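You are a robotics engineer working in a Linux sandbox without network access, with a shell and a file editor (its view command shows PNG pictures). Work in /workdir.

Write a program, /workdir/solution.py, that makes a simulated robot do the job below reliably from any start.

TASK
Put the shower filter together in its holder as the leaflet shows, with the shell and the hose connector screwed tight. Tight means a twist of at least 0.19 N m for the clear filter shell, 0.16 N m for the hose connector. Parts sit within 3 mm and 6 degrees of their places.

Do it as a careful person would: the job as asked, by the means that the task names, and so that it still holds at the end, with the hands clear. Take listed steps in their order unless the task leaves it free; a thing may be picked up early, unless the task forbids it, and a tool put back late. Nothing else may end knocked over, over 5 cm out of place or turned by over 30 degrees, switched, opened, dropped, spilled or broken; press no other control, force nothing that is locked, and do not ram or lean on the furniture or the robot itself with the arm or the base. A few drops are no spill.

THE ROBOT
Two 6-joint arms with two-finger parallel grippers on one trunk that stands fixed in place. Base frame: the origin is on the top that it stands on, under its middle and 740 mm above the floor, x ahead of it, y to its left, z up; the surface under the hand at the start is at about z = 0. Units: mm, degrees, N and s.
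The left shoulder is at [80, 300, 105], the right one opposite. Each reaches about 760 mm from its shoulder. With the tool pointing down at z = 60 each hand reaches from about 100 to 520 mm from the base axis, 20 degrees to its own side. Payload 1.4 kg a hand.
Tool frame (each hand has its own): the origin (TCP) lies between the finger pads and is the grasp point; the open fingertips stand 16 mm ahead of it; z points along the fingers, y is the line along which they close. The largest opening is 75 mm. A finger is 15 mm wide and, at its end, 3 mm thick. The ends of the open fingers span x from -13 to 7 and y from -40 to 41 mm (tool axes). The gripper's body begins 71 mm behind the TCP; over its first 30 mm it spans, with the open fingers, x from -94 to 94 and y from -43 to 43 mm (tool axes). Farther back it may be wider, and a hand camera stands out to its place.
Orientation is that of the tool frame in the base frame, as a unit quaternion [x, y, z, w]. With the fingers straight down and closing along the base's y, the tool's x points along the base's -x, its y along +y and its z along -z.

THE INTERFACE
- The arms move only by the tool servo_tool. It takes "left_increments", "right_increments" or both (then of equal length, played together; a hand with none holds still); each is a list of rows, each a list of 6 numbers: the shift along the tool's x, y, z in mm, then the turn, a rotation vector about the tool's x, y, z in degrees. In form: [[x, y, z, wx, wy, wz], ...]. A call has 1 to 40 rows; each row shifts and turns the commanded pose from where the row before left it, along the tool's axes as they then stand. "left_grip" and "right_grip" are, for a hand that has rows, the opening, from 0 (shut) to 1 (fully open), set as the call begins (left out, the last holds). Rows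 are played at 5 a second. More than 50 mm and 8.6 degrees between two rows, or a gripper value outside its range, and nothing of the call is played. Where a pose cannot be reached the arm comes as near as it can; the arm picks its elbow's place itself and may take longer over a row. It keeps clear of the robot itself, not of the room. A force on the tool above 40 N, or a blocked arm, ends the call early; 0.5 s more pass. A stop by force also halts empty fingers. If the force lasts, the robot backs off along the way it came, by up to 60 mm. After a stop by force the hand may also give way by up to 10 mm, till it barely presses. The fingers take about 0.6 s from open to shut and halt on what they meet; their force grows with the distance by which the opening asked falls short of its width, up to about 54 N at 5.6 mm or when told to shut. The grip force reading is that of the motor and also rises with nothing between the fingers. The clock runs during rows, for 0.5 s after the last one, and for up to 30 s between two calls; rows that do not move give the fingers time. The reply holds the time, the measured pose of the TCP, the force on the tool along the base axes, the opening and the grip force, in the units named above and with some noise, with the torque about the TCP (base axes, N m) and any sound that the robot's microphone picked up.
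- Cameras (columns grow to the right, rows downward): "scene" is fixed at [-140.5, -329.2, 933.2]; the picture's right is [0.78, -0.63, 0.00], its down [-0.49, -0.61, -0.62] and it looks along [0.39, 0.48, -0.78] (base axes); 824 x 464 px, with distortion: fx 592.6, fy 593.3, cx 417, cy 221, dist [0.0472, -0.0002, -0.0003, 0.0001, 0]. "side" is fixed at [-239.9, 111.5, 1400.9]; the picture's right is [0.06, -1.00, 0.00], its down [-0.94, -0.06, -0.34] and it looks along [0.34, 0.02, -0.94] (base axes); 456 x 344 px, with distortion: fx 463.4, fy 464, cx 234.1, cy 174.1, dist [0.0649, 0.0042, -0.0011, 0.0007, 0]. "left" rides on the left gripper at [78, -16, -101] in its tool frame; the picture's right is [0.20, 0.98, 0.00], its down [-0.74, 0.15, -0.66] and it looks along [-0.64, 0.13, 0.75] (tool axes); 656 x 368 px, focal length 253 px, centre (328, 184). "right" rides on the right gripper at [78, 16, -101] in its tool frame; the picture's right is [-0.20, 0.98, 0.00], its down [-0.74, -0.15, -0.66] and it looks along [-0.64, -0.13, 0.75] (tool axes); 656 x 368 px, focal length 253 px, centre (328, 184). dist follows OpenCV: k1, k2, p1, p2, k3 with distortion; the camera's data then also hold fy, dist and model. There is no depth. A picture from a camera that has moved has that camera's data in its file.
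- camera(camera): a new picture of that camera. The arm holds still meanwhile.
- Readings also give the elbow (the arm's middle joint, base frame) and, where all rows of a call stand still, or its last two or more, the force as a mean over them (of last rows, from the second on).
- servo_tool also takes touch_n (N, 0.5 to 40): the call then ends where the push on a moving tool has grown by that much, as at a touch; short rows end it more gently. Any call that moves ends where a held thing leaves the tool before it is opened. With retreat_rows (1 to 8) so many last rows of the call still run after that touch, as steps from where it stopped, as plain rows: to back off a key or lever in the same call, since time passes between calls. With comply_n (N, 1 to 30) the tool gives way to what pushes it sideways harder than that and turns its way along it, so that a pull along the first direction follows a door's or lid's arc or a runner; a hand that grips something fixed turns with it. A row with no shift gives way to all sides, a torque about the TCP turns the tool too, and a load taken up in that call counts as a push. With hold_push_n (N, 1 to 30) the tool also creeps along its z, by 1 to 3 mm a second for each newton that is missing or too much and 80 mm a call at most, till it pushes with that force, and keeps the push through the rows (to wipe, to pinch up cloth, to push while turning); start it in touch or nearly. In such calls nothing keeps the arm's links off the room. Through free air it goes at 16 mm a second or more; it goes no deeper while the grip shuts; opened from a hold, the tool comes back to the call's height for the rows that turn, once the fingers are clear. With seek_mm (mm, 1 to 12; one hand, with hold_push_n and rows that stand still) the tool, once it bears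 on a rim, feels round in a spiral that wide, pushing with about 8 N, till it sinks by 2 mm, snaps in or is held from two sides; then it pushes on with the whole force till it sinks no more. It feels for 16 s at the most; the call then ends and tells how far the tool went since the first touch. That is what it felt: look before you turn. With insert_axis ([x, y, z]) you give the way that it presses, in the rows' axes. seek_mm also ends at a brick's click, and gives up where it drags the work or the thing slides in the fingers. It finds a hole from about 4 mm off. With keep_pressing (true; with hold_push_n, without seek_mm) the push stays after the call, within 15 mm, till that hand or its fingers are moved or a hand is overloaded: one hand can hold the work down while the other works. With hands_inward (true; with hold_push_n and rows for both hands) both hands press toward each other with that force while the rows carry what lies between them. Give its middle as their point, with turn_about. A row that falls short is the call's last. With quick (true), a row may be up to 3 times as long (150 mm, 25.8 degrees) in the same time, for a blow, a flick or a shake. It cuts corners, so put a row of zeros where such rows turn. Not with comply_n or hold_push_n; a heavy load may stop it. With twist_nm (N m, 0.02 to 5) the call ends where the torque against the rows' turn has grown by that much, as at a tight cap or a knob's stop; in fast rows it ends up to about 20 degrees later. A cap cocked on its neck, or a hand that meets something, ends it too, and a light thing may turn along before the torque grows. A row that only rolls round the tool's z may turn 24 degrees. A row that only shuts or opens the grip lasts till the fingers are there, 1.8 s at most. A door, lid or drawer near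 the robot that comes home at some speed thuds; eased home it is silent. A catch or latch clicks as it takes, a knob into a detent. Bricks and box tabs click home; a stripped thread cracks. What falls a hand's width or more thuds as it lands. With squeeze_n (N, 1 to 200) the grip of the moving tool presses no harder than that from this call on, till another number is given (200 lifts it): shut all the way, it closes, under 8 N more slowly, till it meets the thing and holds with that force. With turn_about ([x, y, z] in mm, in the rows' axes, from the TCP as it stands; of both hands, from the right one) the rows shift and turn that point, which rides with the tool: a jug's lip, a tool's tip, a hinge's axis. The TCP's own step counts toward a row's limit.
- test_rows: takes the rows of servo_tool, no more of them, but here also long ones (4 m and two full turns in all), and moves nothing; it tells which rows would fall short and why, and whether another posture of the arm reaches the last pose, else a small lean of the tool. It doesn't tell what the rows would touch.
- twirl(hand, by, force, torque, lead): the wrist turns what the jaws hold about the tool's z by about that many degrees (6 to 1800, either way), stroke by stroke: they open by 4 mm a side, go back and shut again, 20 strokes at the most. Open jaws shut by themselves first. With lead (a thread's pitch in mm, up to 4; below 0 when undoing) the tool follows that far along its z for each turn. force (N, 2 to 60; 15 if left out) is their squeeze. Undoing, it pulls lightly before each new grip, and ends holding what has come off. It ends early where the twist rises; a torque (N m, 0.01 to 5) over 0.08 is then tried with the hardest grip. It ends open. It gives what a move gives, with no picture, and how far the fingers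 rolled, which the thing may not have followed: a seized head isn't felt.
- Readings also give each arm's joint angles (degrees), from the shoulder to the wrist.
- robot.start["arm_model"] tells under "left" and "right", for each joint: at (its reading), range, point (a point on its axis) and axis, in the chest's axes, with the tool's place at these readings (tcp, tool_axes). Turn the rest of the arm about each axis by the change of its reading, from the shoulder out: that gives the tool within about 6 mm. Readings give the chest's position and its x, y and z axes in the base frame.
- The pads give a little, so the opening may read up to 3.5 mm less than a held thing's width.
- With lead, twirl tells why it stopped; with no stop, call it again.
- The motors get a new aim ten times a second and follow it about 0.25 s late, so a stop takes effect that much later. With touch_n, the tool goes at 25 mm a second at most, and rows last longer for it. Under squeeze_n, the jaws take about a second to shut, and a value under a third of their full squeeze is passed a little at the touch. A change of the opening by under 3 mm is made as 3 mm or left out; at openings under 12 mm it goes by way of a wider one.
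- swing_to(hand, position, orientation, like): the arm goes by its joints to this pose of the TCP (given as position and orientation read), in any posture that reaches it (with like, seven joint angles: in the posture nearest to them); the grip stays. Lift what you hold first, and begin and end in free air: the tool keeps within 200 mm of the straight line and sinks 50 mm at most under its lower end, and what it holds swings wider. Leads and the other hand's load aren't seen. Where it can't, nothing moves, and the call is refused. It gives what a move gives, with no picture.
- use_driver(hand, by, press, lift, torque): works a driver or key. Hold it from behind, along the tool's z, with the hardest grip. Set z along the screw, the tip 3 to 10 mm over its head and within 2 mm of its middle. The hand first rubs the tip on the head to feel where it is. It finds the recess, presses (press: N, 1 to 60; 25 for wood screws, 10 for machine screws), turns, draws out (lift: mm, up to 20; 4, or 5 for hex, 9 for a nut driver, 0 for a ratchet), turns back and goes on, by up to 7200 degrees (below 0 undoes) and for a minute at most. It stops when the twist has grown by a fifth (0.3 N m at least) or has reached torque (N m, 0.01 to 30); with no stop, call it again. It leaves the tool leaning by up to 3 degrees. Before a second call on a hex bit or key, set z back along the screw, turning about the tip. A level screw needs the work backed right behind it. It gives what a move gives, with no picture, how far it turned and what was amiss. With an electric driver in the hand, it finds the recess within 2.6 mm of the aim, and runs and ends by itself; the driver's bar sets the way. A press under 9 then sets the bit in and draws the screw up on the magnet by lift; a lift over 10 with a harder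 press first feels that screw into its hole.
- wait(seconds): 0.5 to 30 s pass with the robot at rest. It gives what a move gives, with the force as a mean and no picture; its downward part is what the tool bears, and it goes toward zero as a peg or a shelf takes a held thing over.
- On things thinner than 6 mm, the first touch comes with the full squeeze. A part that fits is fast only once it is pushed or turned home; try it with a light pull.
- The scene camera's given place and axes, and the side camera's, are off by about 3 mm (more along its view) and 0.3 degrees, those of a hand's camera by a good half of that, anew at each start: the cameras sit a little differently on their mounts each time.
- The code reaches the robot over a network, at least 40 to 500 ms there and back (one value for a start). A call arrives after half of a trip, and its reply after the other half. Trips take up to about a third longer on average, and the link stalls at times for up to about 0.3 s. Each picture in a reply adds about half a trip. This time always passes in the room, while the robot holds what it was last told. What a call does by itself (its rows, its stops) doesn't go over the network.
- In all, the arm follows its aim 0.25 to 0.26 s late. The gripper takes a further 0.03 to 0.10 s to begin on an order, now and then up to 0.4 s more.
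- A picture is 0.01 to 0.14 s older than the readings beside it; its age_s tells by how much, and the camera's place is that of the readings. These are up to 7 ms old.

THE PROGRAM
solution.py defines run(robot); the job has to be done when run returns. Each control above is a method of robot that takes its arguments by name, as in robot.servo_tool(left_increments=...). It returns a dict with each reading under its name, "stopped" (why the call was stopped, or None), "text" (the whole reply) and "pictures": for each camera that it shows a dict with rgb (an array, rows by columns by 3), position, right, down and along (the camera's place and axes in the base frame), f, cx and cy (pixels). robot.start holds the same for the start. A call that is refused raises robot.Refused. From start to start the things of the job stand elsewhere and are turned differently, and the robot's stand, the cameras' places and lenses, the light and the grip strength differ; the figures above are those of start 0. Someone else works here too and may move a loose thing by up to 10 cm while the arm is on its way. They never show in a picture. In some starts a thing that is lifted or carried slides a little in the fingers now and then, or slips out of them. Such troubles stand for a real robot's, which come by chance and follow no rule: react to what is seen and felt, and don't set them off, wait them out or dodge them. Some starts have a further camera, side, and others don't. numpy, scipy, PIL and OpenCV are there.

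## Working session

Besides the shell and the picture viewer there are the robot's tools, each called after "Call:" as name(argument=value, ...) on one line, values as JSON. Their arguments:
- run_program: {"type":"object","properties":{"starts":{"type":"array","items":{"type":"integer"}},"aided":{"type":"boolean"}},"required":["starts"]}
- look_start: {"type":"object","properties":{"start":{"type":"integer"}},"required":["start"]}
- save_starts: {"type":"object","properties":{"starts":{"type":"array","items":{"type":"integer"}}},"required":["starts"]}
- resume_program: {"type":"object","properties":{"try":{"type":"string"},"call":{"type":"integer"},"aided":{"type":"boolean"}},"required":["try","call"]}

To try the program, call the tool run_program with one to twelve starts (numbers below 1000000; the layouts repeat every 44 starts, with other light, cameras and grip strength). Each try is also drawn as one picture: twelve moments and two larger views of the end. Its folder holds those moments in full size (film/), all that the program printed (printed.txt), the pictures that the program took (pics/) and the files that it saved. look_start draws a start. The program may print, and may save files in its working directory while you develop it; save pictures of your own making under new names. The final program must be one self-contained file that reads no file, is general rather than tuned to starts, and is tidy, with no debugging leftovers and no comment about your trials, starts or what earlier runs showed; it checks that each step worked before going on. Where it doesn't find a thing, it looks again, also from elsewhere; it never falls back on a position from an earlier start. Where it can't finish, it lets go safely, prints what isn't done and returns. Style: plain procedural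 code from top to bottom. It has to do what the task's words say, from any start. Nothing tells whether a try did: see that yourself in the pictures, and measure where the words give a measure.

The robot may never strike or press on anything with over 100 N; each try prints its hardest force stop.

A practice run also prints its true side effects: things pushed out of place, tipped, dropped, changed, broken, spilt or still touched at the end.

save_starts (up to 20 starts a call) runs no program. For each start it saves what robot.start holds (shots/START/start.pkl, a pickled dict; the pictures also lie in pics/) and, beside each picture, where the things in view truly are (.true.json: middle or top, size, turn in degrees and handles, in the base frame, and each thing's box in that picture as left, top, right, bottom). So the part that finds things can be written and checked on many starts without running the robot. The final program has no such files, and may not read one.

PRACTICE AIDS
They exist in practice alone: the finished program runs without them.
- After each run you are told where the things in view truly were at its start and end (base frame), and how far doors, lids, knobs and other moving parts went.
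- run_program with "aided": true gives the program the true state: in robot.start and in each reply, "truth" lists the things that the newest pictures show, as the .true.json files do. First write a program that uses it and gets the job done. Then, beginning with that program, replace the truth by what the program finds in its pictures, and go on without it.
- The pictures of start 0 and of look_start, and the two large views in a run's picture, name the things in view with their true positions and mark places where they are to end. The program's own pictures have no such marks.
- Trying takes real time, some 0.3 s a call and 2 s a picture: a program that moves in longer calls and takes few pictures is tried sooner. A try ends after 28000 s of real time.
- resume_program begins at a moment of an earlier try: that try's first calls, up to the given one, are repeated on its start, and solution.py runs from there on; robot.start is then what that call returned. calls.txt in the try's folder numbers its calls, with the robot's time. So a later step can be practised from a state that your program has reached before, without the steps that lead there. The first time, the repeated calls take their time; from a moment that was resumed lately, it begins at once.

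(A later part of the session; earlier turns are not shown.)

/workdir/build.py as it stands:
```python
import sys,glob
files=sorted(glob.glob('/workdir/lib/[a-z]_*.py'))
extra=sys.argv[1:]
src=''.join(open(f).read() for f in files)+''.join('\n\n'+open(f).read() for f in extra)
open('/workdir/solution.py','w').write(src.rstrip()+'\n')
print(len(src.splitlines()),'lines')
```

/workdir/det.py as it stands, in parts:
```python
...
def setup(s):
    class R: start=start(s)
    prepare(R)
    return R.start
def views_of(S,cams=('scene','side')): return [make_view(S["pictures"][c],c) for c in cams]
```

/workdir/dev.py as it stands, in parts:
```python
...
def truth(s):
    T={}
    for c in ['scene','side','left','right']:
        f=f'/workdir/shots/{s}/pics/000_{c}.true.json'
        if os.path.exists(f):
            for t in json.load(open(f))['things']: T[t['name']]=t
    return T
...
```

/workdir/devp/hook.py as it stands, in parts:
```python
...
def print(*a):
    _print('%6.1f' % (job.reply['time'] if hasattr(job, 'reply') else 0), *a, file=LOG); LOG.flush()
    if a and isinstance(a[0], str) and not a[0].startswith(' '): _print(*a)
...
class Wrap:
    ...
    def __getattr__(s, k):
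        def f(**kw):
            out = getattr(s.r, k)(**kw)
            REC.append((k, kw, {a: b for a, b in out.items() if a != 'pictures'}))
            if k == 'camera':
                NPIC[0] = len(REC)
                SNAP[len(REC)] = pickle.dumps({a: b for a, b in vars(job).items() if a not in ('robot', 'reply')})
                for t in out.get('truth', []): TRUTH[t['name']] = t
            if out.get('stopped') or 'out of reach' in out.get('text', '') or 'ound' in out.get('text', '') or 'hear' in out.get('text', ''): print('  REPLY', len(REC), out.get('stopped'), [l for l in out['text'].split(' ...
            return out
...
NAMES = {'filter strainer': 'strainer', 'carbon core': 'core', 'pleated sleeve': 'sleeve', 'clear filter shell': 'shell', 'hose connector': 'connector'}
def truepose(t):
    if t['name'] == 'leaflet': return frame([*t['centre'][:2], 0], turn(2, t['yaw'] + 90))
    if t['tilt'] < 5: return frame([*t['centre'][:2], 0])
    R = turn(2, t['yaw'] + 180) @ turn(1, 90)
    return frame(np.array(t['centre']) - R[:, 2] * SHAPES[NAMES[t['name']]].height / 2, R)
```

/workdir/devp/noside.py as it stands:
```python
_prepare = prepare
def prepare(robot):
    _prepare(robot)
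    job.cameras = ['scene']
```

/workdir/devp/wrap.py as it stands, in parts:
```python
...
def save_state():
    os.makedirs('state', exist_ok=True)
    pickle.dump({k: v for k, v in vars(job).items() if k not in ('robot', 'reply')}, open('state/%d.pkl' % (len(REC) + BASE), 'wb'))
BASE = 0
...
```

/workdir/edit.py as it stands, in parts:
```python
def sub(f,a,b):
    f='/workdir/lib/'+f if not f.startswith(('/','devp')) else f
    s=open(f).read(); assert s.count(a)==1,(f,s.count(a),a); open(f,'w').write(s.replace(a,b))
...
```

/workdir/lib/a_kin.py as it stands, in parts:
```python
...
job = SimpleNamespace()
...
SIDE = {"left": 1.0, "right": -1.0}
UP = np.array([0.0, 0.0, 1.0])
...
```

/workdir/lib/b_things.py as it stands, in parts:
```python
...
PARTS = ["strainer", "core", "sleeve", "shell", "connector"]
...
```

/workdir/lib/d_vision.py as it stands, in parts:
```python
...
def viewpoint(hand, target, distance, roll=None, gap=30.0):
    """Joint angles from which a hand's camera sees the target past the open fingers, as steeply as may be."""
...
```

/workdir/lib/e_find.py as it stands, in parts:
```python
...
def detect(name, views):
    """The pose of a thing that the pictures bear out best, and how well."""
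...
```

```bash
cd /workdir && sed -n 1,40p det.py; cat > vp.py <<'EOF'
from det import *
for s in range(44):
    S=setup(s); T={NAMES.get(n,n):truepose(t) for n,t in truth(s).items()}
    V=views_of(S,['scene','side']); job.passed=[]
    job.things={n:p for n,p in T.items() if n in PARTS+['leaflet']}
    job.things['holder']=detect('holder',V)[0]
    out='%2d %s'%(s,job.things['holder'][:2,3].round())
    for hand in SIDE:
        for gap in (30,55):
            out+='  '+''.join('x' if viewpoint(hand, job.things["holder"][:3, 3] + 30 * UP, d, r, gap) is not None else '.' for r,d in ((0, 260), (-75, 210), (0, 190), (75, 210), (35, 240), (-35, 240)))
    print(out,flush=True)
EOF
OMP_NUM_THREADS=1 python3 vp.py
```

```text
from env import *
def setup(s):
    class R: start=start(s)
    prepare(R)
    return R.start
def views_of(S,cams=('scene','side')): return [make_view(S["pictures"][c],c) for c in cams]
 0 [248. 138.]  xxxxxx  xxxxxx  xxxxxx  xxxxxx
 1 [ 301. -155.]  xxxxxx  xxxxxx  xxxxxx  xxxxxx
 2 [253. -10.]  xxxxxx  xxxxxx  xxxxxx  xxxxxx
 3 [301. -57.]  xxxxxx  xxxxxx  xxxxxx  xxxxxx
 4 [300.  -8.]  xxxxxx  xxxxxx  xxxxxx  xxxxxx
 5 [299. 238.]  xxxxxx  xxxxxx  xxxxxx  xxxxxx
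 6 [253.  46.]  xxxxxx  xxxxxx  xxxxxx  xxxxxx
 7 [206.  91.]  xxxxxx  xxxxxx  xxxxxx  xxxxxx
 8 [301. -16.]  xxxxxx  xxxxxx  xxxxxx  xxxxxx
 9 [253.  38.]  xxxxxx  xxxxxx  xxxxxx  xxxxxx
10 [302. 133.]  xxxxxx  xxxxxx  xxxxxx  xxxxxx
11 [258. -10.]  xxxxxx  xxxxxx  xxxxxx  xxxxxx
12 [254.  87.]  xxxxxx  xxxxxx  xxxxxx  xxxxxx
13 [307.  41.]  xxxxxx  xxxxxx  xxxxxx  xxxxxx
14 [308.  45.]  xxxxxx  xxxxxx  xxxxxx  xxxxxx
15 [ 307. -158.]  xxxxxx  xxxxxx  xxxxxx  xxxxxx
16 [305.  35.]  xxxxxx  xxxxxx  xxxxxx  xxxxxx
17 [304. -56.]  xxxxxx  xxxxxx  xxxxxx  xxxxxx
18 [253.  -4.]  xxxxxx  xxxxxx  xxxxxx  xxxxxx
19 [311.  42.]  xxxxxx  xxxxxx  xxxxxx  xxxxxx
20 [302. -10.]  xxxxxx  xxxxxx  xxxxxx  xxxxxx
21 [299.  41.]  xxxxxx  xxxxxx  xxxxxx  xxxxxx
22 [302. -69.]  xxxxxx  xxxxxx  xxxxxx  xxxxxx
23 [303.  91.]  xxxxxx  xxxxxx  xxxxxx  xxxxxx
24 [246.  94.]  xxxxxx  xxxxxx  xxxxxx  xxxxxx
25 [306. 135.]  xxxxxx  xxxxxx  xxxxxx  xxxxxx
26 [305.  -6.]  xxxxxx  xxxxxx  xxxxxx  xxxxxx
27 [301.  40.]  xxxxxx  xxxxxx  xxxxxx  xxxxxx
28 [302.  94.]  xxxxxx  xxxxxx  xxxxxx  xxxxxx
29 [305.  88.]  xxxxxx  xxxxxx  xxxxxx  xxxxxx
30 [248.  95.]  xxxxxx  xxxxxx  xxxxxx  xxxxxx
31 [255.  91.]  xxxxxx  xxxxxx  xxxxxx  xxxxxx
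32 [302.  41.]  xxxxxx  xxxxxx  xxxxxx  xxxxxx
33 [304. 145.]  xxxxxx  xxxxxx  xxxxxx  xxxxxx
34 [305. 137.]  xxxxxx  xxxxxx  xxxxxx  xxxxxx
35 [246.  95.]  xxxxxx  xxxxxx  xxxxxx  xxxxxx
36 [256.  89.]  xxxxxx  xxxxxx  xxxxxx  xxxxxx
37 [304. 140.]  xxxxxx  xxxxxx  xxxxxx  xxxxxx
38 [ 298. -162.]  xxxxxx  xxxxxx  xxxxxx  xxxxxx
39 [301.  91.]  xxxxxx  xxxxxx  xxxxxx  xxxxxx
40 [258.  41.]  xxxxxx  xxxxxx  xxxxxx  xxxxxx
41 [305.  40.]  xxxxxx  xxxxxx  xxxxxx  xxxxxx
42 [308. -62.]  xxxxxx  xxxxxx  xxxxxx  xxxxxx
43 [250.  39.]  xxxxxx  xxxxxx  xxxxxx  xxxxxx
```

```bash
cd /workdir && PYTHONPATH=. python3 -c "
from edit import *
sub('d_vision.py','distance, roll, 30 if arm.sightings else 50)','distance, roll, 55.0)')
" && grep -n "SNAP\[len" devp/hook.py && sed -i "s/SNAP\[len(REC)\] = pickle.dumps({a: b for a, b in vars(job).items() if a not in ('robot', 'reply')})/SNAP[len(REC)] = slim()/" devp/hook.py && cat >> devp/hook.py <<'EOF'

def slim():
    d = {a: b for a, b in vars(job).items() if a not in ('robot', 'reply')}
    d['arms'] = {h: SimpleNamespace(**{k: (SimpleNamespace(lens=v.lens, free=v.free) if k == 'open_view' else v) for k, v in vars(a).items()}) for h, a in job.arms.items()}
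    return pickle.dumps(d)
EOF
sed -i "s/    pickle.dump({k: v for k, v in vars(job).items() if k not in ('robot', 'reply')}, open('state\/%d.pkl' % (len(REC) + BASE), 'wb'))/    open('state\/%d.pkl' % (len(REC) + BASE), 'wb').write(slim())/" devp/wrap.py && grep -n slim devp/*.py && python3 build.py devp/hook.py devp/wrap.py devp/noside.py && python3 -m pyflakes solution.py 2>/dev/null | head; python3 -c "import ast;ast.parse(open('/workdir/solution.py').read())"; df -h /workdir | tail -1
```

```text
17:                SNAP[len(REC)] = pickle.dumps({a: b for a, b in vars(job).items() if a not in ('robot', 'reply')})
devp/hook.py:17:                SNAP[len(REC)] = slim()
devp/hook.py:50:def slim():
devp/wrap.py:22:    open('state/%d.pkl' % (len(REC) + BASE), 'wb').write(slim())
1929 lines
/dev/vda        252G  3.8G   78G   5% /
```

Call:
run_program(starts=[20,21,59,24,25,26], aided=true)

```text
start 20: the program ran to its end; ended at 1008 s after 425 calls; force stops 0; side effects: none; picture: runs/027_start20/film.png
truly, at the start (base frame, mm): filter strainer middle [190.0, -96.0, 14.0], turned 149.0 degrees; carbon core middle [308.0, -149.0, 38.0], turned 74.0 degrees; pleated sleeve middle [385.0, 34.0, 38.0], turned 91.0 degrees; clear filter shell middle [325.0, 161.0, 29.0], turned -165.0 degrees; hose connector middle [386.0, -199.0, 18.0], turned -47.0 degrees; leaflet middle [600.0, -77.0, 133.0], turned -81.0 degrees
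truly, at the end (base frame, mm): filter strainer middle [303.0, -11.0, 64.0], turned 157.0 degrees; carbon core middle [302.0, -11.0, 93.0], turned 98.0 degrees; pleated sleeve middle [303.0, -11.0, 93.0], turned 98.0 degrees; clear filter shell middle [302.0, -10.0, 101.0], turned 129.0 degrees; hose connector middle [302.0, -10.0, 158.0], turned 5.0 degrees
The filter is together and screwed tight.

start 21: the program ran to its end; ended at 971 s after 385 calls; force stops 0; side effects: none; picture: runs/027_start21/film.png
truly, at the start (base frame, mm): filter strainer middle [130.0, 119.0, 14.0], turned 127.0 degrees; carbon core middle [231.0, 26.0, 38.0], turned 152.0 degrees; pleated sleeve middle [255.0, 166.0, 38.0], turned -124.0 degrees; clear filter shell middle [341.0, 276.0, 29.0], turned 31.0 degrees; hose connector middle [131.0, -143.0, 18.0], turned 78.0 degrees; leaflet middle [604.0, 174.0, 133.0], turned -91.0 degrees
truly, at the end (base frame, mm): filter strainer middle [301.0, 40.0, 64.0], turned 70.0 degrees; carbon core middle [302.0, 40.0, 93.0], turned 169.0 degrees; pleated sleeve middle [302.0, 40.0, 93.0], turned -164.0 degrees; clear filter shell middle [302.0, 40.0, 101.0], turned -149.0 degrees; hose connector middle [302.0, 40.0, 158.0], turned 160.0 degrees
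The filter is together and screwed tight.

start 59: the program ran to its end; ended at 1090 s after 390 calls; force stops 0; side effects: none; picture: runs/027_start59/film.png
truly, at the start (base frame, mm): filter strainer middle [312.0, -28.0, 14.0], turned -56.0 degrees; carbon core middle [362.0, 58.0, 38.0], turned -123.0 degrees; pleated sleeve middle [120.0, -471.0, 38.0], turned -163.0 degrees; clear filter shell middle [405.0, -122.0, 29.0], turned -14.0 degrees; hose connector middle [174.0, -164.0, 18.0], turned 157.0 degrees; leaflet middle [581.0, -249.0, 133.0], turned -91.0 degrees
truly, at the end (base frame, mm): filter strainer middle [303.0, -160.0, 64.0], turned -67.0 degrees; carbon core middle [303.0, -159.0, 93.0], turned -138.0 degrees; pleated sleeve middle [303.0, -160.0, 93.0], turned -102.0 degrees; clear filter shell middle [302.0, -160.0, 101.0], turned 138.0 degrees; hose connector middle [302.0, -160.0, 158.0], turned -176.0 degrees
The filter is together and screwed tight.

start 24: the program ran to its end; ended at 1073 s after 433 calls; force stops 0; side effects: none; picture: runs/027_start24/film.png
truly, at the start (base frame, mm): filter strainer middle [227.0, -42.0, 14.0], turned -125.0 degrees; carbon core middle [315.0, 74.0, 38.0], turned 162.0 degrees; pleated sleeve middle [172.0, 87.0, 38.0], turned -178.0 degrees; clear filter shell middle [300.0, 245.0, 29.0], turned 176.0 degrees; hose connector middle [318.0, 2.0, 18.0], turned -109.0 degrees; leaflet middle [499.0, 85.0, 133.0], turned -100.0 degrees
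truly, at the end (base frame, mm): filter strainer middle [253.0, 90.0, 64.0], turned -134.0 degrees; carbon core middle [253.0, 90.0, 93.0], turned 144.0 degrees; pleated sleeve middle [253.0, 90.0, 93.0], turned -130.0 degrees; clear filter shell middle [252.0, 90.0, 101.0], turned 134.0 degrees; hose connector middle [252.0, 90.0, 158.0], turned -109.0 degrees
The filter is together and screwed tight.

start 25: the program ran to its end; ended at 999 s after 413 calls; force stops 0; side effects: none; picture: runs/027_start25/film.png
truly, at the start (base frame, mm): filter strainer middle [217.0, 81.0, 14.0], turned -86.0 degrees; carbon core middle [329.0, 44.0, 38.0], turned -167.0 degrees; pleated sleeve middle [164.0, -93.0, 38.0], turned -69.0 degrees; clear filter shell middle [333.0, 261.0, 29.0], turned 165.0 degrees; hose connector middle [262.0, -216.0, 18.0], turned 120.0 degrees; leaflet middle [564.0, 28.0, 133.0], turned -95.0 degrees
truly, at the end (base frame, mm): filter strainer middle [303.0, 140.0, 64.0], turned -52.0 degrees; carbon core middle [302.0, 140.0, 93.0], turned -150.0 degrees; pleated sleeve middle [303.0, 139.0, 93.0], turned -30.0 degrees; clear filter shell middle [302.0, 140.0, 101.0], turned 161.0 degrees; hose connector middle [302.0, 140.0, 158.0], turned 168.0 degrees
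The filter is together and screwed tight.

start 26: the program ran to its end; ended at 1218 s after 548 calls; force stops 0; side effects: none; picture: runs/027_start26/film.png
truly, at the start (base frame, mm): filter strainer middle [159.0, -85.0, 14.0], turned -107.0 degrees; carbon core middle [316.0, 249.0, 38.0], turned -128.0 degrees; pleated sleeve middle [239.0, -201.0, 38.0], turned -158.0 degrees; clear filter shell middle [297.0, 157.0, 29.0], turned -119.0 degrees; hose connector middle [320.0, -264.0, 18.0], turned -131.0 degrees; leaflet middle [635.0, 38.0, 133.0], turned -97.0 degrees
truly, at the end (base frame, mm): filter strainer middle [301.0, -11.0, 64.0], turned -90.0 degrees; carbon core middle [302.0, -11.0, 93.0], turned -168.0 degrees; pleated sleeve middle [302.0, -11.0, 93.0], turned -138.0 degrees; clear filter shell middle [302.0, -10.0, 101.0], turned 131.0 degrees; hose connector middle [302.0, -10.0, 158.0], turned -58.0 degrees
The filter is together and screwed tight.
```

```bash
cd /workdir && for s in 20 21 59 24 25 26; do echo == $s; grep "Trouble\|>> find\| plan \|detect leaflet\|screwed \|heard\|errors" runs/027_start$s/log.txt | cut -c1-170; done
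```

```text
== 20
   8.5   detect leaflet pic 3 ['scene', 'scene'] 0.27 (array([611., -87.,   0.]), array([0., 0., 1.])) []
  17.9   detect leaflet pic 5 ['right'] 0.30 (array([610., -68.,   0.]), array([0., 0., 1.])) [([600.0, -77.0, 133.0], 0)]
  29.6   detect leaflet pic 8 ['right', 'left'] 0.60 (array([585., -70.,   0.]), array([0., 0., 1.])) [([600.0, -77.0, 133.0], 0)]
 109.9   detect leaflet pic 32 ['scene', 'scene', 'right', 'left'] 0.94 (array([607., -90.,   0.]), array([0., 0., 1.])) [([600.0, -77.0, 133.0], 0)]
 157.0  plan strainer right 0 True 34 upright
 212.8  plan core right 15 True 1 upright
 277.4  plan sleeve left 25 True 9 upright
 352.2  plan shell left 90 False 194 lying
 394.3  plan shell left 60 False 44 lying
 434.3  plan shell left 25 True 6 upright
 693.6    screwed shell True 0.48 -2.2
 699.6  plan connector right 20 True 13 upright
 999.8    screwed connector True 0.42 1.9
1008.4 The filter is together and screwed tight.
1008.4   errors {'left': array([-1.5,  0.1, -0.3, -3.1,  0.1,  0.4]), 'right': array([-1.6, -0. ,  0.2,  0.9, -1.2,  1.5])} [308.42 -18.01   0.  ] [ 5.92 -4.68  0.  ]
== 21
   8.7   detect leaflet pic 3 ['scene', 'scene'] 0.32 (array([601., 183.,   0.]), array([0., 0., 1.])) []
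  87.5   detect leaflet pic 26 ['scene', 'scene', 'left', 'right'] 0.85 (array([622., 177.,   0.]), array([0., 0., 1.])) [([604.0, 174.0, 133.0], 0)]
 153.5  plan strainer left 0 True 36 upright
 216.9  plan core left 15 True 1 upright
 269.6   >> find ['sleeve'] call 103
 281.7  plan sleeve left 20 True 6 upright
 364.1  plan shell left -40 False 51 lying
 408.4  plan shell left 25 True 5 upright
 679.4    screwed shell True 0.45 -2.4
 686.7  plan connector left 25 True 12 upright
 963.8    screwed connector True 0.47 0.9
 970.7 The filter is together and screwed tight.
 970.7   errors {'left': array([-0.5,  0. , -0.3, -3.5,  1.8,  0.6]), 'right': array([-0.6, -0.2, -0.3, -3.1,  1.3,  0.8])} [318.14  40.26   0.  ] [25.43 -2.06  0.  ]
== 59
   8.9   detect leaflet pic 3 ['scene', 'scene'] 0.69 (array([ 552., -254.,    0.]), array([0., 0., 1.])) []
  91.6   detect leaflet pic 26 ['scene', 'scene', 'right', 'left'] 1.27 (array([ 583., -249.,    0.]), array([0., 0., 1.])) [([581.0, -249.0, 133.0], 0)]
 132.5   >> find ['sleeve'] call 37
 192.1   >> find ['shell'] call 50
 253.5  plan shell right -60 False 51 lying
 320.2  plan strainer right 0 True 33 upright
 383.9  plan core right 20 True 2 upright
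 453.7  plan sleeve right 20 True 6 upright
 533.8  plan shell right 20 True 4 upright
 759.7    screwed shell True 0.43 -0.8
 764.4  plan connector right 15 True 14 upright
1080.4    screwed connector True 0.39 0.9
1089.4 The filter is together and screwed tight.
1089.4   errors {'left': array([-1. , -0.7,  0.4, -1.4,  1.7, -0.4]), 'right': array([-0.4, -0.3,  0.6, -0.9,  0.9, -1. ])} [ 304.33 -159.17    0.  ] [13.46 -2.52  0.  ]
== 24
   8.7   detect leaflet pic 3 ['scene', 'scene'] 0.36 (array([504., 104.,   0.]), array([0., 0., 1.])) []
 111.7   detect leaflet pic 32 ['scene', 'scene', 'left', 'right'] 1.18 (array([510.,  78.,   0.]), array([0., 0., 1.])) [([499.0, 85.0, 133.0], 0)]
 174.2  plan strainer left 0 True 34 upright
 231.3  plan core left 15 True 1 upright
 307.4  plan sleeve right 25 True 9 upright
 429.3  plan shell left 90 False 192 lying
 465.6  plan shell left 55 False 45 lying
 510.0  plan shell left 20 True 6 upright
 776.5    screwed shell True 0.4 -0.6
 782.6  plan connector left 15 True 18 upright
1066.7    screwed connector True 0.51 0.7
1073.2 The filter is together and screwed tight.
1073.2   errors {'left': array([ 0.3,  0.1, -0.2, -2.7, -0.8,  1.6]), 'right': array([-1. ,  0.2, -0. , -0.6, -0.6, -1.6])} [263.45  88.12   0.  ] [0. 0. 0.]
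== 25
   8.6   detect leaflet pic 3 ['scene', 'scene'] 0.00 None []
  17.3   detect leaflet pic 5 ['right'] 0.32 (array([576.,  23.,   0.]), array([0., 0., 1.])) []
  97.3   detect leaflet pic 29 ['scene', 'scene', 'left', 'right'] 0.77 (array([557.,  23.,   0.]), array([0., 0., 1.])) [([564.0, 28.0, 133.0], 0)]
 154.7  plan strainer left 0 True 33 upright
 196.1  plan core left 15 True 2 upright
 268.1  plan sleeve left 15 True 1 upright
 347.6  plan shell left 80 False 189 lying
 388.7  plan shell left 45 False 43 lying
 430.0  plan shell left 20 True 5 upright
 688.3    screwed shell True 0.43 -2.1
 697.2  plan connector left 25 True 19 upright
 992.8    screwed connector True 0.46 1.6
 998.9 The filter is together and screwed tight.
 998.9   errors {'left': array([ 1.4,  0.6,  0.1,  2.4, -1.4, -5.1]), 'right': array([0. , 0.5, 0.2, 1.2, 0.4, 2.4])} [295.84 141.77   0.  ] [-9.82 13.2   0.  ]
== 26
   8.5   detect leaflet pic 3 ['scene', 'scene'] 0.52 (array([639.,  62.,   0.]), array([0., 0., 1.])) []
  84.8   detect leaflet pic 26 ['scene', 'scene', 'left', 'right'] 0.98 (array([641.,  51.,   0.]), array([0., 0., 1.])) [([635.0, 38.0, 133.0], 0)]
 148.0  plan strainer left 10 True 37 upright
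 246.6  plan core left 15 True 2 upright
 346.7  plan sleeve right 20 True 5 upright
 454.9  plan shell left 45 False 42 lying
 497.7  plan shell left 25 True 6 upright
 874.3    screwed shell True 0.46 -2.2
 880.2  plan connector right 20 True 23 upright
1211.1    screwed connector True 0.42 -0.7
1218.1 The filter is together and screwed tight.
1218.1   errors {'left': array([ 1.7,  1. , -0.4,  1.1,  0.2,  0.3]), 'right': array([ 0.8, -0.1,  0.2, -2.3, -0.4,  1. ])} [308.27  -5.68   0.  ] [ 0.26 -4.17  0.  ]
```

View /workdir/runs/027_start26/film.png

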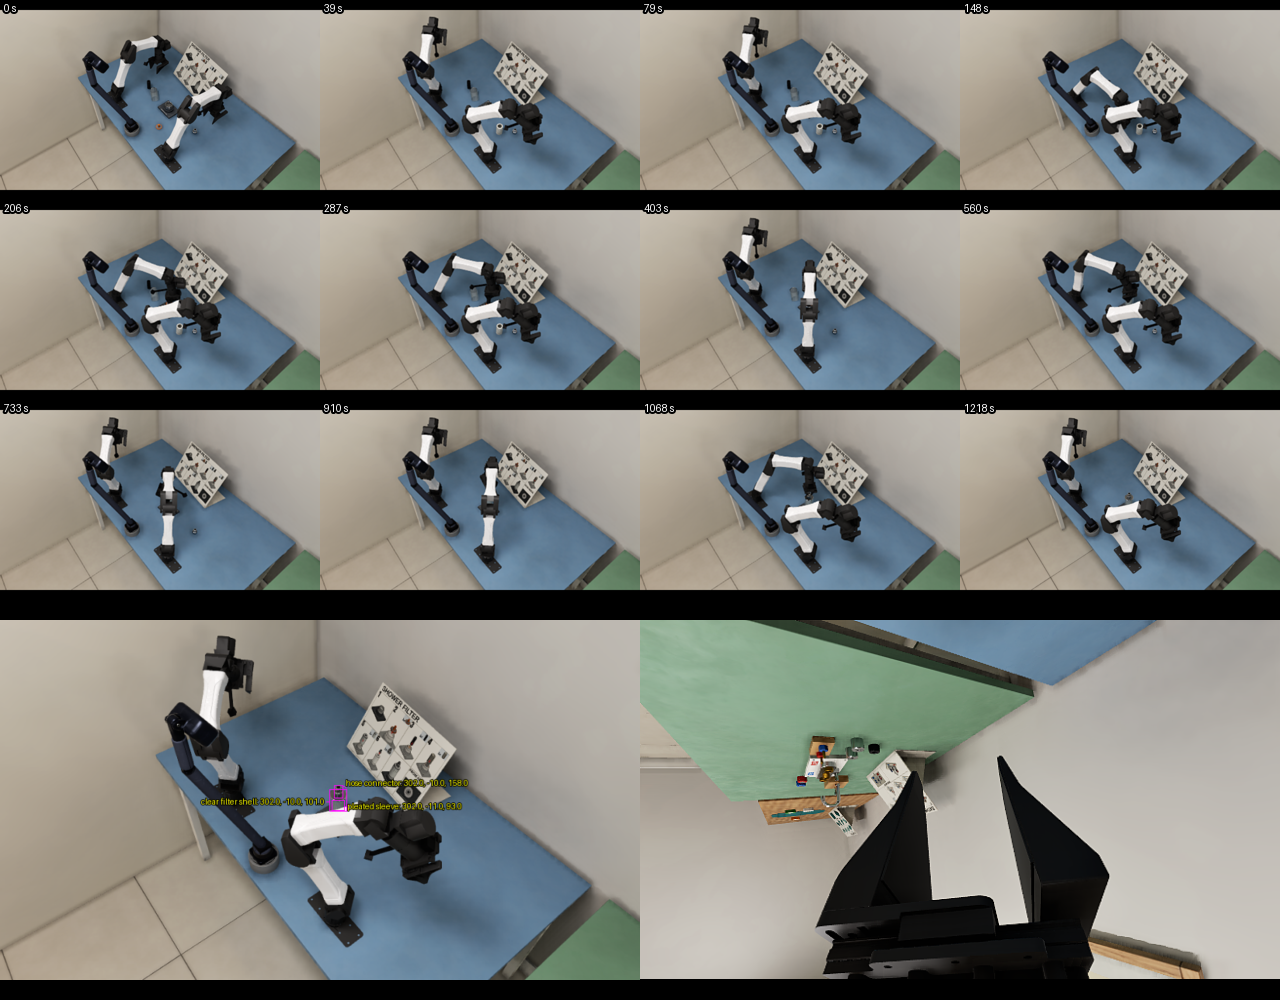

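Call:
run_program(starts=[27,28,29,30,31,32,33,34,35], aided=true)

```text
start 27: the program ran to its end; ended at 1452 s after 549 calls; force stops 0; side effects: none; picture: runs/028_start27/film.png
truly, at the start (base frame, mm): filter strainer middle [251.0, -180.0, 14.0], turned 50.0 degrees; carbon core middle [233.0, 183.0, 38.0], turned -113.0 degrees; pleated sleeve middle [250.0, -48.0, 38.0], turned 142.0 degrees; clear filter shell middle [432.0, 32.0, 29.0], turned -19.0 degrees; hose connector middle [396.0, -88.0, 18.0], turned -139.0 degrees; leaflet middle [627.0, 107.0, 133.0], turned -83.0 degrees
truly, at the end (base frame, mm): filter strainer middle [301.0, 41.0, 64.0], turned 68.0 degrees; carbon core middle [301.0, 40.0, 93.0], turned -118.0 degrees; pleated sleeve middle [302.0, 40.0, 93.0], turned 151.0 degrees; clear filter shell middle [302.0, 40.0, 101.0], turned -24.0 degrees; hose connector middle [302.0, 40.0, 158.0], turned -89.0 degrees
The filter is together and screwed tight.

start 28: the program ran to its end; ended at 1000 s after 399 calls; force stops 0; side effects: none; picture: runs/028_start28/film.png
truly, at the start (base frame, mm): filter strainer middle [380.0, -255.0, 14.0], turned 13.0 degrees; carbon core middle [218.0, 87.0, 38.0], turned 0.0 degrees; pleated sleeve middle [340.0, -127.0, 38.0], turned 124.0 degrees; clear filter shell middle [412.0, 43.0, 29.0], turned -2.0 degrees; hose connector middle [226.0, -23.0, 18.0], turned 120.0 degrees; leaflet middle [594.0, -4.0, 133.0], turned -90.0 degrees
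truly, at the end (base frame, mm): filter strainer middle [303.0, 90.0, 64.0], turned 60.0 degrees; carbon core middle [303.0, 90.0, 93.0], turned 8.0 degrees; pleated sleeve middle [302.0, 90.0, 93.0], turned 146.0 degrees; clear filter shell middle [302.0, 90.0, 101.0], turned -143.0 degrees; hose connector middle [302.0, 90.0, 158.0], turned 171.0 degrees
The filter is together and screwed tight.

start 29: the program ran to its end; ended at 1111 s after 422 calls; force stops 0; side effects: none; picture: runs/028_start29/film.png
truly, at the start (base frame, mm): filter strainer middle [416.0, -187.0, 14.0], turned -102.0 degrees; carbon core middle [341.0, 207.0, 38.0], turned -18.0 degrees; pleated sleeve middle [289.0, -50.0, 38.0], turned -122.0 degrees; clear filter shell middle [190.0, 194.0, 29.0], turned 34.0 degrees; hose connector middle [222.0, -46.0, 18.0], turned 131.0 degrees; leaflet middle [609.0, 83.0, 133.0], turned -78.0 degrees
truly, at the end (base frame, mm): filter strainer middle [303.0, 90.0, 64.0], turned -67.0 degrees; carbon core middle [303.0, 90.0, 93.0], turned -25.0 degrees; pleated sleeve middle [303.0, 90.0, 93.0], turned -115.0 degrees; clear filter shell middle [302.0, 90.0, 101.0], turned -118.0 degrees; hose connector middle [302.0, 90.0, 158.0], turned -179.0 degrees
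Trouble: stopped in row 5 (left hand): the held thing left the tool; the commanded pose is now the measured one
The filter is together and screwed tight.

start 30: the program ran to its end; ended at 969 s after 386 calls; force stops 0; side effects: none; picture: runs/028_start30/film.png
truly, at the start (base frame, mm): filter strainer middle [332.0, -13.0, 14.0], turned 106.0 degrees; carbon core middle [141.0, 51.0, 38.0], turned 69.0 degrees; pleated sleeve middle [209.0, -191.0, 38.0], turned -43.0 degrees; clear filter shell middle [277.0, 270.0, 29.0], turned 138.0 degrees; hose connector middle [202.0, -86.0, 18.0], turned -101.0 degrees; leaflet middle [551.0, 42.0, 133.0], turned -97.0 degrees
truly, at the end (base frame, mm): filter strainer middle [252.0, 91.0, 64.0], turned -179.0 degrees; carbon core middle [253.0, 91.0, 93.0], turned 92.0 degrees; pleated sleeve middle [253.0, 92.0, 93.0], turned 9.0 degrees; clear filter shell middle [252.0, 90.0, 101.0], turned 121.0 degrees; hose connector middle [252.0, 90.0, 158.0], turned -50.0 degrees
The filter is together and screwed tight.

start 31: the program ran to its end; ended at 896 s after 347 calls; force stops 0; side effects: none; picture: runs/028_start31/film.png
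truly, at the start (base frame, mm): filter strainer middle [262.0, -277.0, 14.0], turned -180.0 degrees; carbon core middle [249.0, 1.0, 38.0], turned -55.0 degrees; pleated sleeve middle [106.0, -58.0, 38.0], turned -154.0 degrees; clear filter shell middle [232.0, 202.0, 29.0], turned -164.0 degrees; hose connector middle [265.0, -71.0, 18.0], turned 174.0 degrees; leaflet middle [488.0, 63.0, 133.0], turned -108.0 degrees
truly, at the end (base frame, mm): filter strainer middle [253.0, 89.0, 64.0], turned -130.0 degrees; carbon core middle [253.0, 90.0, 93.0], turned -44.0 degrees; pleated sleeve middle [253.0, 90.0, 93.0], turned -124.0 degrees; clear filter shell middle [252.0, 90.0, 101.0], turned 139.0 degrees; hose connector middle [252.0, 90.0, 158.0], turned -148.0 degrees
The filter is together and screwed tight.

start 32: the program ran to its end; ended at 1317 s after 495 calls; force stops 0; side effects: none; picture: runs/028_start32/film.png
truly, at the start (base frame, mm): filter strainer middle [226.0, 148.0, 14.0], turned -165.0 degrees; carbon core middle [267.0, -106.0, 38.0], turned 97.0 degrees; pleated sleeve middle [397.0, 41.0, 38.0], turned -71.0 degrees; clear filter shell middle [398.0, -133.0, 29.0], turned 176.0 degrees; hose connector middle [190.0, -144.0, 18.0], turned -37.0 degrees; leaflet middle [635.0, 58.0, 133.0], turned -89.0 degrees
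truly, at the end (base frame, mm): filter strainer middle [302.0, 39.0, 64.0], turned -146.0 degrees; carbon core middle [301.0, 39.0, 93.0], turned 104.0 degrees; pleated sleeve middle [302.0, 40.0, 93.0], turned -32.0 degrees; clear filter shell middle [302.0, 40.0, 101.0], turned -113.0 degrees; hose connector middle [302.0, 40.0, 158.0], turned 30.0 degrees
The filter is together and screwed tight.

start 33: the program ran to its end; ended at 1016 s after 357 calls; force stops 0; side effects: none; picture: runs/028_start33/film.png
truly, at the start (base frame, mm): filter strainer middle [379.0, 116.0, 14.0], turned -74.0 degrees; carbon core middle [196.0, 162.0, 38.0], turned -162.0 degrees; pleated sleeve middle [211.0, 23.0, 38.0], turned 115.0 degrees; clear filter shell middle [328.0, 237.0, 29.0], turned 94.0 degrees; hose connector middle [189.0, -55.0, 18.0], turned 48.0 degrees; leaflet middle [620.0, 71.0, 133.0], turned -94.0 degrees
truly, at the end (base frame, mm): filter strainer middle [303.0, 140.0, 64.0], turned -94.0 degrees; carbon core middle [302.0, 140.0, 93.0], turned -163.0 degrees; pleated sleeve middle [302.0, 140.0, 93.0], turned 143.0 degrees; clear filter shell middle [302.0, 140.0, 101.0], turned 138.0 degrees; hose connector middle [302.0, 140.0, 158.0], turned 119.0 degrees
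Trouble: the sleeve has moved
The filter is together and screwed tight.

start 34: the program ran to its end; ended at 1008 s after 386 calls; force stops 0; side effects: none; picture: runs/028_start34/film.png
truly, at the start (base frame, mm): filter strainer middle [351.0, 33.0, 14.0], turned -34.0 degrees; carbon core middle [239.0, 119.0, 38.0], turned 13.0 degrees; pleated sleeve middle [311.0, -132.0, 38.0], turned 94.0 degrees; clear filter shell middle [217.0, 321.0, 29.0], turned 96.0 degrees; hose connector middle [125.0, -109.0, 18.0], turned -84.0 degrees; leaflet middle [517.0, 12.0, 133.0], turned -88.0 degrees
truly, at the end (base frame, mm): filter strainer middle [303.0, 139.0, 64.0], turned 45.0 degrees; carbon core middle [303.0, 140.0, 93.0], turned -23.0 degrees; pleated sleeve middle [303.0, 139.0, 93.0], turned 122.0 degrees; clear filter shell middle [302.0, 140.0, 101.0], turned 5.0 degrees; hose connector middle [302.0, 140.0, 158.0], turned -19.0 degrees
The filter is together and screwed tight.

start 35: the program ran to its end; ended at 1041 s after 397 calls; force stops 0; side effects: none; picture: runs/028_start35/film.png
truly, at the start (base frame, mm): filter strainer middle [231.0, -6.0, 14.0], turned -73.0 degrees; carbon core middle [168.0, 73.0, 38.0], turned -116.0 degrees; pleated sleeve middle [233.0, -162.0, 38.0], turned 107.0 degrees; clear filter shell middle [335.0, 186.0, 29.0], turned 143.0 degrees; hose connector middle [269.0, -68.0, 18.0], turned 100.0 degrees; leaflet middle [571.0, -6.0, 133.0], turned -81.0 degrees
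truly, at the end (base frame, mm): filter strainer middle [252.0, 90.0, 64.0], turned -51.0 degrees; carbon core middle [252.0, 89.0, 93.0], turned -131.0 degrees; pleated sleeve middle [252.0, 90.0, 93.0], turned 121.0 degrees; clear filter shell middle [252.0, 90.0, 101.0], turned 142.0 degrees; hose connector middle [252.0, 90.0, 158.0], turned 141.0 degrees
The filter is together and screwed tight.
```

```bash
cd /workdir && for s in 27 29 32 33; do echo == $s; grep "Trouble\|>> find\|>> recover\| plan \|screwed \|heard\|errors" runs/028_start$s/log.txt | cut -c1-170; done; for d in runs/027* runs/028*; do echo $d dips $(grep -c "   dip" $d/log.txt) offs $(grep -c "   off" $d/log.txt) started $(grep -c "   started" $d/log.txt) strokes $(grep -c "  stroke" $d/log.txt) finds $(grep -c ">> find" $d/log.txt) sounds $(grep -c heard $d/log.txt); done; python3 build.py devp/hook.py devp/wrap.py
```

```text
== 27
 191.0  plan shell right -60 False 61 lying
 267.0  plan strainer right 10 True 37 upright
 376.5  plan core left 15 True 1 upright
 485.0  plan sleeve left 20 True 3 upright
 573.2  plan shell right 25 True 6 upright
1073.3    screwed shell True 0.46 -1.8
1080.2  plan connector right 25 True 22 upright
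1443.6    screwed connector True 0.49 0.6
1451.4 The filter is together and screwed tight.
1451.4   errors {'left': array([ 2. ,  0.3,  0.2, -0.1, -1.7,  3.6]), 'right': array([-1.5, -0.1,  0.2,  0.3,  2. , -2.8])} [308.02  41.35   0.  ] [ 5.38 -0.78  0.  ]
== 29
 132.5   >> find ['core'] call 36
 172.7   >> find ['shell'] call 46
 203.9  plan strainer right 20 True 44 upright
 281.1  plan core left 15 True 2 upright
 345.4  plan sleeve left 15 True 1 upright
 471.2  plan shell left 55 False 69 lying
 513.8 Trouble: stopped in row 5 (left hand): the held thing left the tool; the commanded pose is now the measured one
 513.8   >> recover [] call 203
 520.4   >> find ['shell'] call 207
 550.5  plan shell left 60 False 50 lying
 598.4  plan shell left 15 True 3 upright
 826.6    screwed shell True 0.46 -2.5
 834.8  plan connector left 15 True 8 upright
1104.0    screwed connector True 0.45 1.8
1110.5 The filter is together and screwed tight.
1110.5   errors {'left': array([ 4.1,  0.4,  0. ,  3.4, -1.5,  2.7]), 'right': array([ 2.9, -0. ,  0.2, -4.7, -0.6,  2.3])} [302.5   98.09   0.  ] [-0.37  8.47  0.  ]
== 32
 189.3  plan strainer left 0 True 34 upright
 274.2  plan core right 15 True 1 upright
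 366.7  plan sleeve left 20 True 7 upright
 472.8  plan shell right 90 False 194 lying
 520.2  plan shell right 50 False 44 lying
 568.5  plan shell right 25 True 5 upright
 954.9    screwed shell True 0.45 -1.8
 973.3  plan connector left 20 True 9 upright
1309.2    screwed connector True 0.46 1.4
1317.0 The filter is together and screwed tight.
1317.0   errors {'left': array([-0.4,  0.1,  0. , -1.1, -1.2, -4.1]), 'right': array([-0.1,  0.5, -0.3,  1. , -2.3,  0.6])} [303.64  36.58   0.  ] [ 4.74 -6.85  0.  ]
== 33
 186.4  plan strainer left 0 True 33 upright
 244.3  plan core left 15 True 2 upright
 314.3  plan sleeve left 20 True 4 upright
 318.0 Trouble: the sleeve has moved
 318.0   >> recover [] call 110
 333.0  plan sleeve left 20 True 43 upright
 416.0  plan shell left 90 False 201 lying
 457.0  plan shell left 55 False 42 lying
 502.4  plan shell left 20 True 5 upright
 739.8    screwed shell True 0.37 -2.0
 748.3  plan connector left 20 True 10 upright
1008.9    screwed connector True 0.44 0.3
1015.5 The filter is together and screwed tight.
1015.5   errors {'left': array([-1.3, -0.4,  0.8, -2.6,  0.2, -1. ]), 'right': array([-0.9,  1.1, -0.2,  1.6, -1.9,  1. ])} [307.28 136.94   0.  ] [0. 0. 0.]
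runs/027_start20 dips 11 offs 21 started 2 strokes 20 finds 0 sounds 0
runs/027_start21 dips 10 offs 20 started 2 strokes 21 finds 1 sounds 0
runs/027_start24 dips 11 offs 16 started 2 strokes 22 finds 0 sounds 0
runs/027_start25 dips 11 offs 20 started 2 strokes 19 finds 0 sounds 0
runs/027_start26 dips 11 offs 23 started 2 strokes 25 finds 0 sounds 0
runs/027_start59 dips 10 offs 20 started 2 strokes 19 finds 2 sounds 0
runs/028_start27 dips 10 offs 19 started 2 strokes 28 finds 0 sounds 0
runs/028_start28 dips 16 offs 21 started 2 strokes 19 finds 1 sounds 0
runs/028_start29 dips 10 offs 21 started 2 strokes 19 finds 3 sounds 0
runs/028_start30 dips 11 offs 22 started 2 strokes 18 finds 0 sounds 0
runs/028_start31 dips 10 offs 23 started 2 strokes 18 finds 0 sounds 0
runs/028_start32 dips 11 offs 20 started 2 strokes 23 finds 0 sounds 0
runs/028_start33 dips 11 offs 17 started 2 strokes 19 finds 0 sounds 0
runs/028_start34 dips 10 offs 19 started 2 strokes 19 finds 2 sounds 0
runs/028_start35 dips 17 offs 22 started 2 strokes 19 finds 0 sounds 0
1923 lines
```

Call:
run_program(starts=[39,40,41,43,0,2,3,8], aided=true)

```text
start 39: the program ran to its end; ended at 1131 s after 426 calls; force stops 0; side effects: none; picture: runs/029_start39/film.png
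truly, at the start (base frame, mm): filter strainer middle [431.0, 48.0, 14.0], turned -92.0 degrees; carbon core middle [446.0, 116.0, 38.0], turned 123.0 degrees; pleated sleeve middle [278.0, -143.0, 38.0], turned -166.0 degrees; clear filter shell middle [281.0, 355.0, 29.0], turned -136.0 degrees; hose connector middle [341.0, -203.0, 18.0], turned -6.0 degrees; leaflet middle [618.0, 99.0, 133.0], turned -81.0 degrees
truly, at the end (base frame, mm): filter strainer middle [302.0, 90.0, 64.0], turned 14.0 degrees; carbon core middle [301.0, 90.0, 93.0], turned 97.0 degrees; pleated sleeve middle [301.0, 90.0, 93.0], turned -145.0 degrees; clear filter shell middle [302.0, 90.0, 101.0], turned 137.0 degrees; hose connector middle [302.0, 90.0, 158.0], turned 53.0 degrees
The filter is together and screwed tight.

start 40: the program ran to its end; ended at 1010 s after 377 calls; force stops 0; side effects: none; picture: runs/029_start40/film.png
truly, at the start (base frame, mm): filter strainer middle [274.0, -83.0, 14.0], turned 57.0 degrees; carbon core middle [320.0, 118.0, 38.0], turned -134.0 degrees; pleated sleeve middle [130.0, -101.0, 38.0], turned 178.0 degrees; clear filter shell middle [367.0, 215.0, 29.0], turned -33.0 degrees; hose connector middle [318.0, -259.0, 18.0], turned 57.0 degrees; leaflet middle [576.0, 128.0, 133.0], turned -97.0 degrees
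truly, at the end (base frame, mm): filter strainer middle [253.0, 40.0, 64.0], turned 68.0 degrees; carbon core middle [252.0, 41.0, 93.0], turned -156.0 degrees; pleated sleeve middle [252.0, 41.0, 93.0], turned -154.0 degrees; clear filter shell middle [252.0, 40.0, 101.0], turned 49.0 degrees; hose connector middle [252.0, 40.0, 158.0], turned 137.0 degrees
The filter is together and screwed tight.

start 41: the program ran to its end; ended at 1445 s after 653 calls; force stops 0; side effects: none; picture: runs/029_start41/film.png
truly, at the start (base frame, mm): filter strainer middle [323.0, -157.0, 14.0], turned 77.0 degrees; carbon core middle [336.0, 212.0, 38.0], turned -140.0 degrees; pleated sleeve middle [439.0, -141.0, 38.0], turned 172.0 degrees; clear filter shell middle [393.0, 319.0, 29.0], turned -142.0 degrees; hose connector middle [392.0, 34.0, 18.0], turned -180.0 degrees; leaflet middle [622.0, -44.0, 133.0], turned -97.0 degrees
truly, at the end (base frame, mm): filter strainer middle [302.0, 40.0, 64.0], turned 94.0 degrees; carbon core middle [302.0, 40.0, 93.0], turned -165.0 degrees; pleated sleeve middle [302.0, 39.0, 93.0], turned -162.0 degrees; clear filter shell middle [302.0, 40.0, 101.0], turned 153.0 degrees; hose connector middle [302.0, 40.0, 158.0], turned 136.0 degrees
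The filter is together and screwed tight.

start 43: the program ran to its end; ended at 1227 s after 469 calls; force stops 0; side effects: none; picture: runs/029_start43/film.png
truly, at the start (base frame, mm): filter strainer middle [288.0, 137.0, 14.0], turned 82.0 degrees; carbon core middle [309.0, 332.0, 38.0], turned -131.0 degrees; pleated sleeve middle [229.0, -85.0, 38.0], turned 79.0 degrees; clear filter shell middle [269.0, 227.0, 29.0], turned -157.0 degrees; hose connector middle [337.0, -146.0, 18.0], turned -13.0 degrees; leaflet middle [548.0, 147.0, 133.0], turned -86.0 degrees
truly, at the end (base frame, mm): filter strainer middle [253.0, 41.0, 64.0], turned 44.0 degrees; carbon core middle [253.0, 41.0, 93.0], turned 177.0 degrees; pleated sleeve middle [253.0, 41.0, 93.0], turned 85.0 degrees; clear filter shell middle [252.0, 40.0, 101.0], turned 141.0 degrees; hose connector middle [252.0, 40.0, 158.0], turned 44.0 degrees
Trouble: SVD did not converge
The filter is together and screwed tight.

start 0: the program ran to its end; ended at 935 s after 366 calls; force stops 0; side effects: none; picture: runs/029_start0/film.png
truly, at the start (base frame, mm): filter strainer middle [359.0, 153.0, 14.0], turned -155.0 degrees; carbon core middle [296.0, 243.0, 38.0], turned 176.0 degrees; pleated sleeve middle [206.0, 249.0, 38.0], turned -72.0 degrees; clear filter shell middle [288.0, 506.0, 29.0], turned -24.0 degrees; hose connector middle [245.0, -168.0, 18.0], turned -60.0 degrees; leaflet middle [518.0, 42.0, 133.0], turned -88.0 degrees
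truly, at the end (base frame, mm): filter strainer middle [252.0, 139.0, 64.0], turned -135.0 degrees; carbon core middle [252.0, 140.0, 93.0], turned 145.0 degrees; pleated sleeve middle [253.0, 139.0, 93.0], turned -125.0 degrees; clear filter shell middle [252.0, 140.0, 101.0], turned 129.0 degrees; hose connector middle [252.0, 140.0, 158.0], turned 1.0 degrees
The filter is together and screwed tight.

start 2: the program ran to its end; ended at 940 s after 373 calls; force stops 0; side effects: none; picture: runs/029_start2/film.png
truly, at the start (base frame, mm): filter strainer middle [216.0, -373.0, 14.0], turned 1.0 degrees; carbon core middle [306.0, -123.0, 38.0], turned -140.0 degrees; pleated sleeve middle [298.0, -263.0, 38.0], turned 92.0 degrees; clear filter shell middle [263.0, 100.0, 29.0], turned 141.0 degrees; hose connector middle [43.0, -108.0, 18.0], turned -85.0 degrees; leaflet middle [500.0, -48.0, 133.0], turned -85.0 degrees
truly, at the end (base frame, mm): carbon core middle [252.0, -10.0, 93.0], turned -107.0 degrees; pleated sleeve middle [251.0, -10.0, 93.0], turned 140.0 degrees; clear filter shell middle [252.0, -10.0, 101.0], turned -48.0 degrees; hose connector middle [252.0, -10.0, 158.0], turned -45.0 degrees
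The filter is together and screwed tight.

start 3: the program ran to its end; ended at 423 s after 145 calls; force stops 0; side effects: none; picture: runs/029_start3/film.png
truly, at the start (base frame, mm): filter strainer middle [115.0, -189.0, 14.0], turned 133.0 degrees; carbon core middle [358.0, 189.0, 38.0], turned 177.0 degrees; pleated sleeve middle [354.0, -188.0, 38.0], turned 168.0 degrees; clear filter shell middle [385.0, 51.0, 29.0], turned -96.0 degrees; hose connector middle [278.0, 54.0, 18.0], turned 123.0 degrees; leaflet middle [625.0, -75.0, 133.0], turned -93.0 degrees
truly, at the end (base frame, mm): filter strainer middle [302.0, -61.0, 64.0], turned 150.0 degrees; carbon core middle [347.0, 251.0, 38.0], turned 59.0 degrees; pleated sleeve middle [354.0, -188.0, 38.0], turned 168.0 degrees; clear filter shell middle [385.0, 51.0, 29.0], turned -96.0 degrees; hose connector middle [278.0, 54.0, 18.0], turned 123.0 degrees
Trouble: the hand cannot reach the holder with the core
Trouble: stopped in row 6 (left hand): the held thing left the tool; the commanded pose is now the measured one
Trouble: the hand cannot reach the holder with the core
Not done: the core is not in place; the sleeve is not in place; the shell is not in place; the connector is not in place

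start 8: the program ran to its end; ended at 1110 s after 438 calls; force stops 0; side effects: none; picture: runs/029_start8/film.png
truly, at the start (base frame, mm): filter strainer middle [295.0, -396.0, 14.0], turned -29.0 degrees; carbon core middle [374.0, 81.0, 38.0], turned 138.0 degrees; pleated sleeve middle [204.0, -239.0, 38.0], turned -4.0 degrees; clear filter shell middle [389.0, 248.0, 29.0], turned 23.0 degrees; hose connector middle [408.0, -192.0, 18.0], turned 169.0 degrees; leaflet middle [606.0, 23.0, 133.0], turned -100.0 degrees
truly, at the end (base frame, mm): filter strainer middle [301.0, -10.0, 64.0], turned 45.0 degrees; carbon core middle [301.0, -10.0, 93.0], turned 123.0 degrees; pleated sleeve middle [302.0, -10.0, 93.0], turned 63.0 degrees; clear filter shell middle [302.0, -10.0, 101.0], turned -141.0 degrees; hose connector middle [302.0, -10.0, 158.0], turned -131.0 degrees
Trouble: the shell has not come tight
The filter is together and screwed tight.
```

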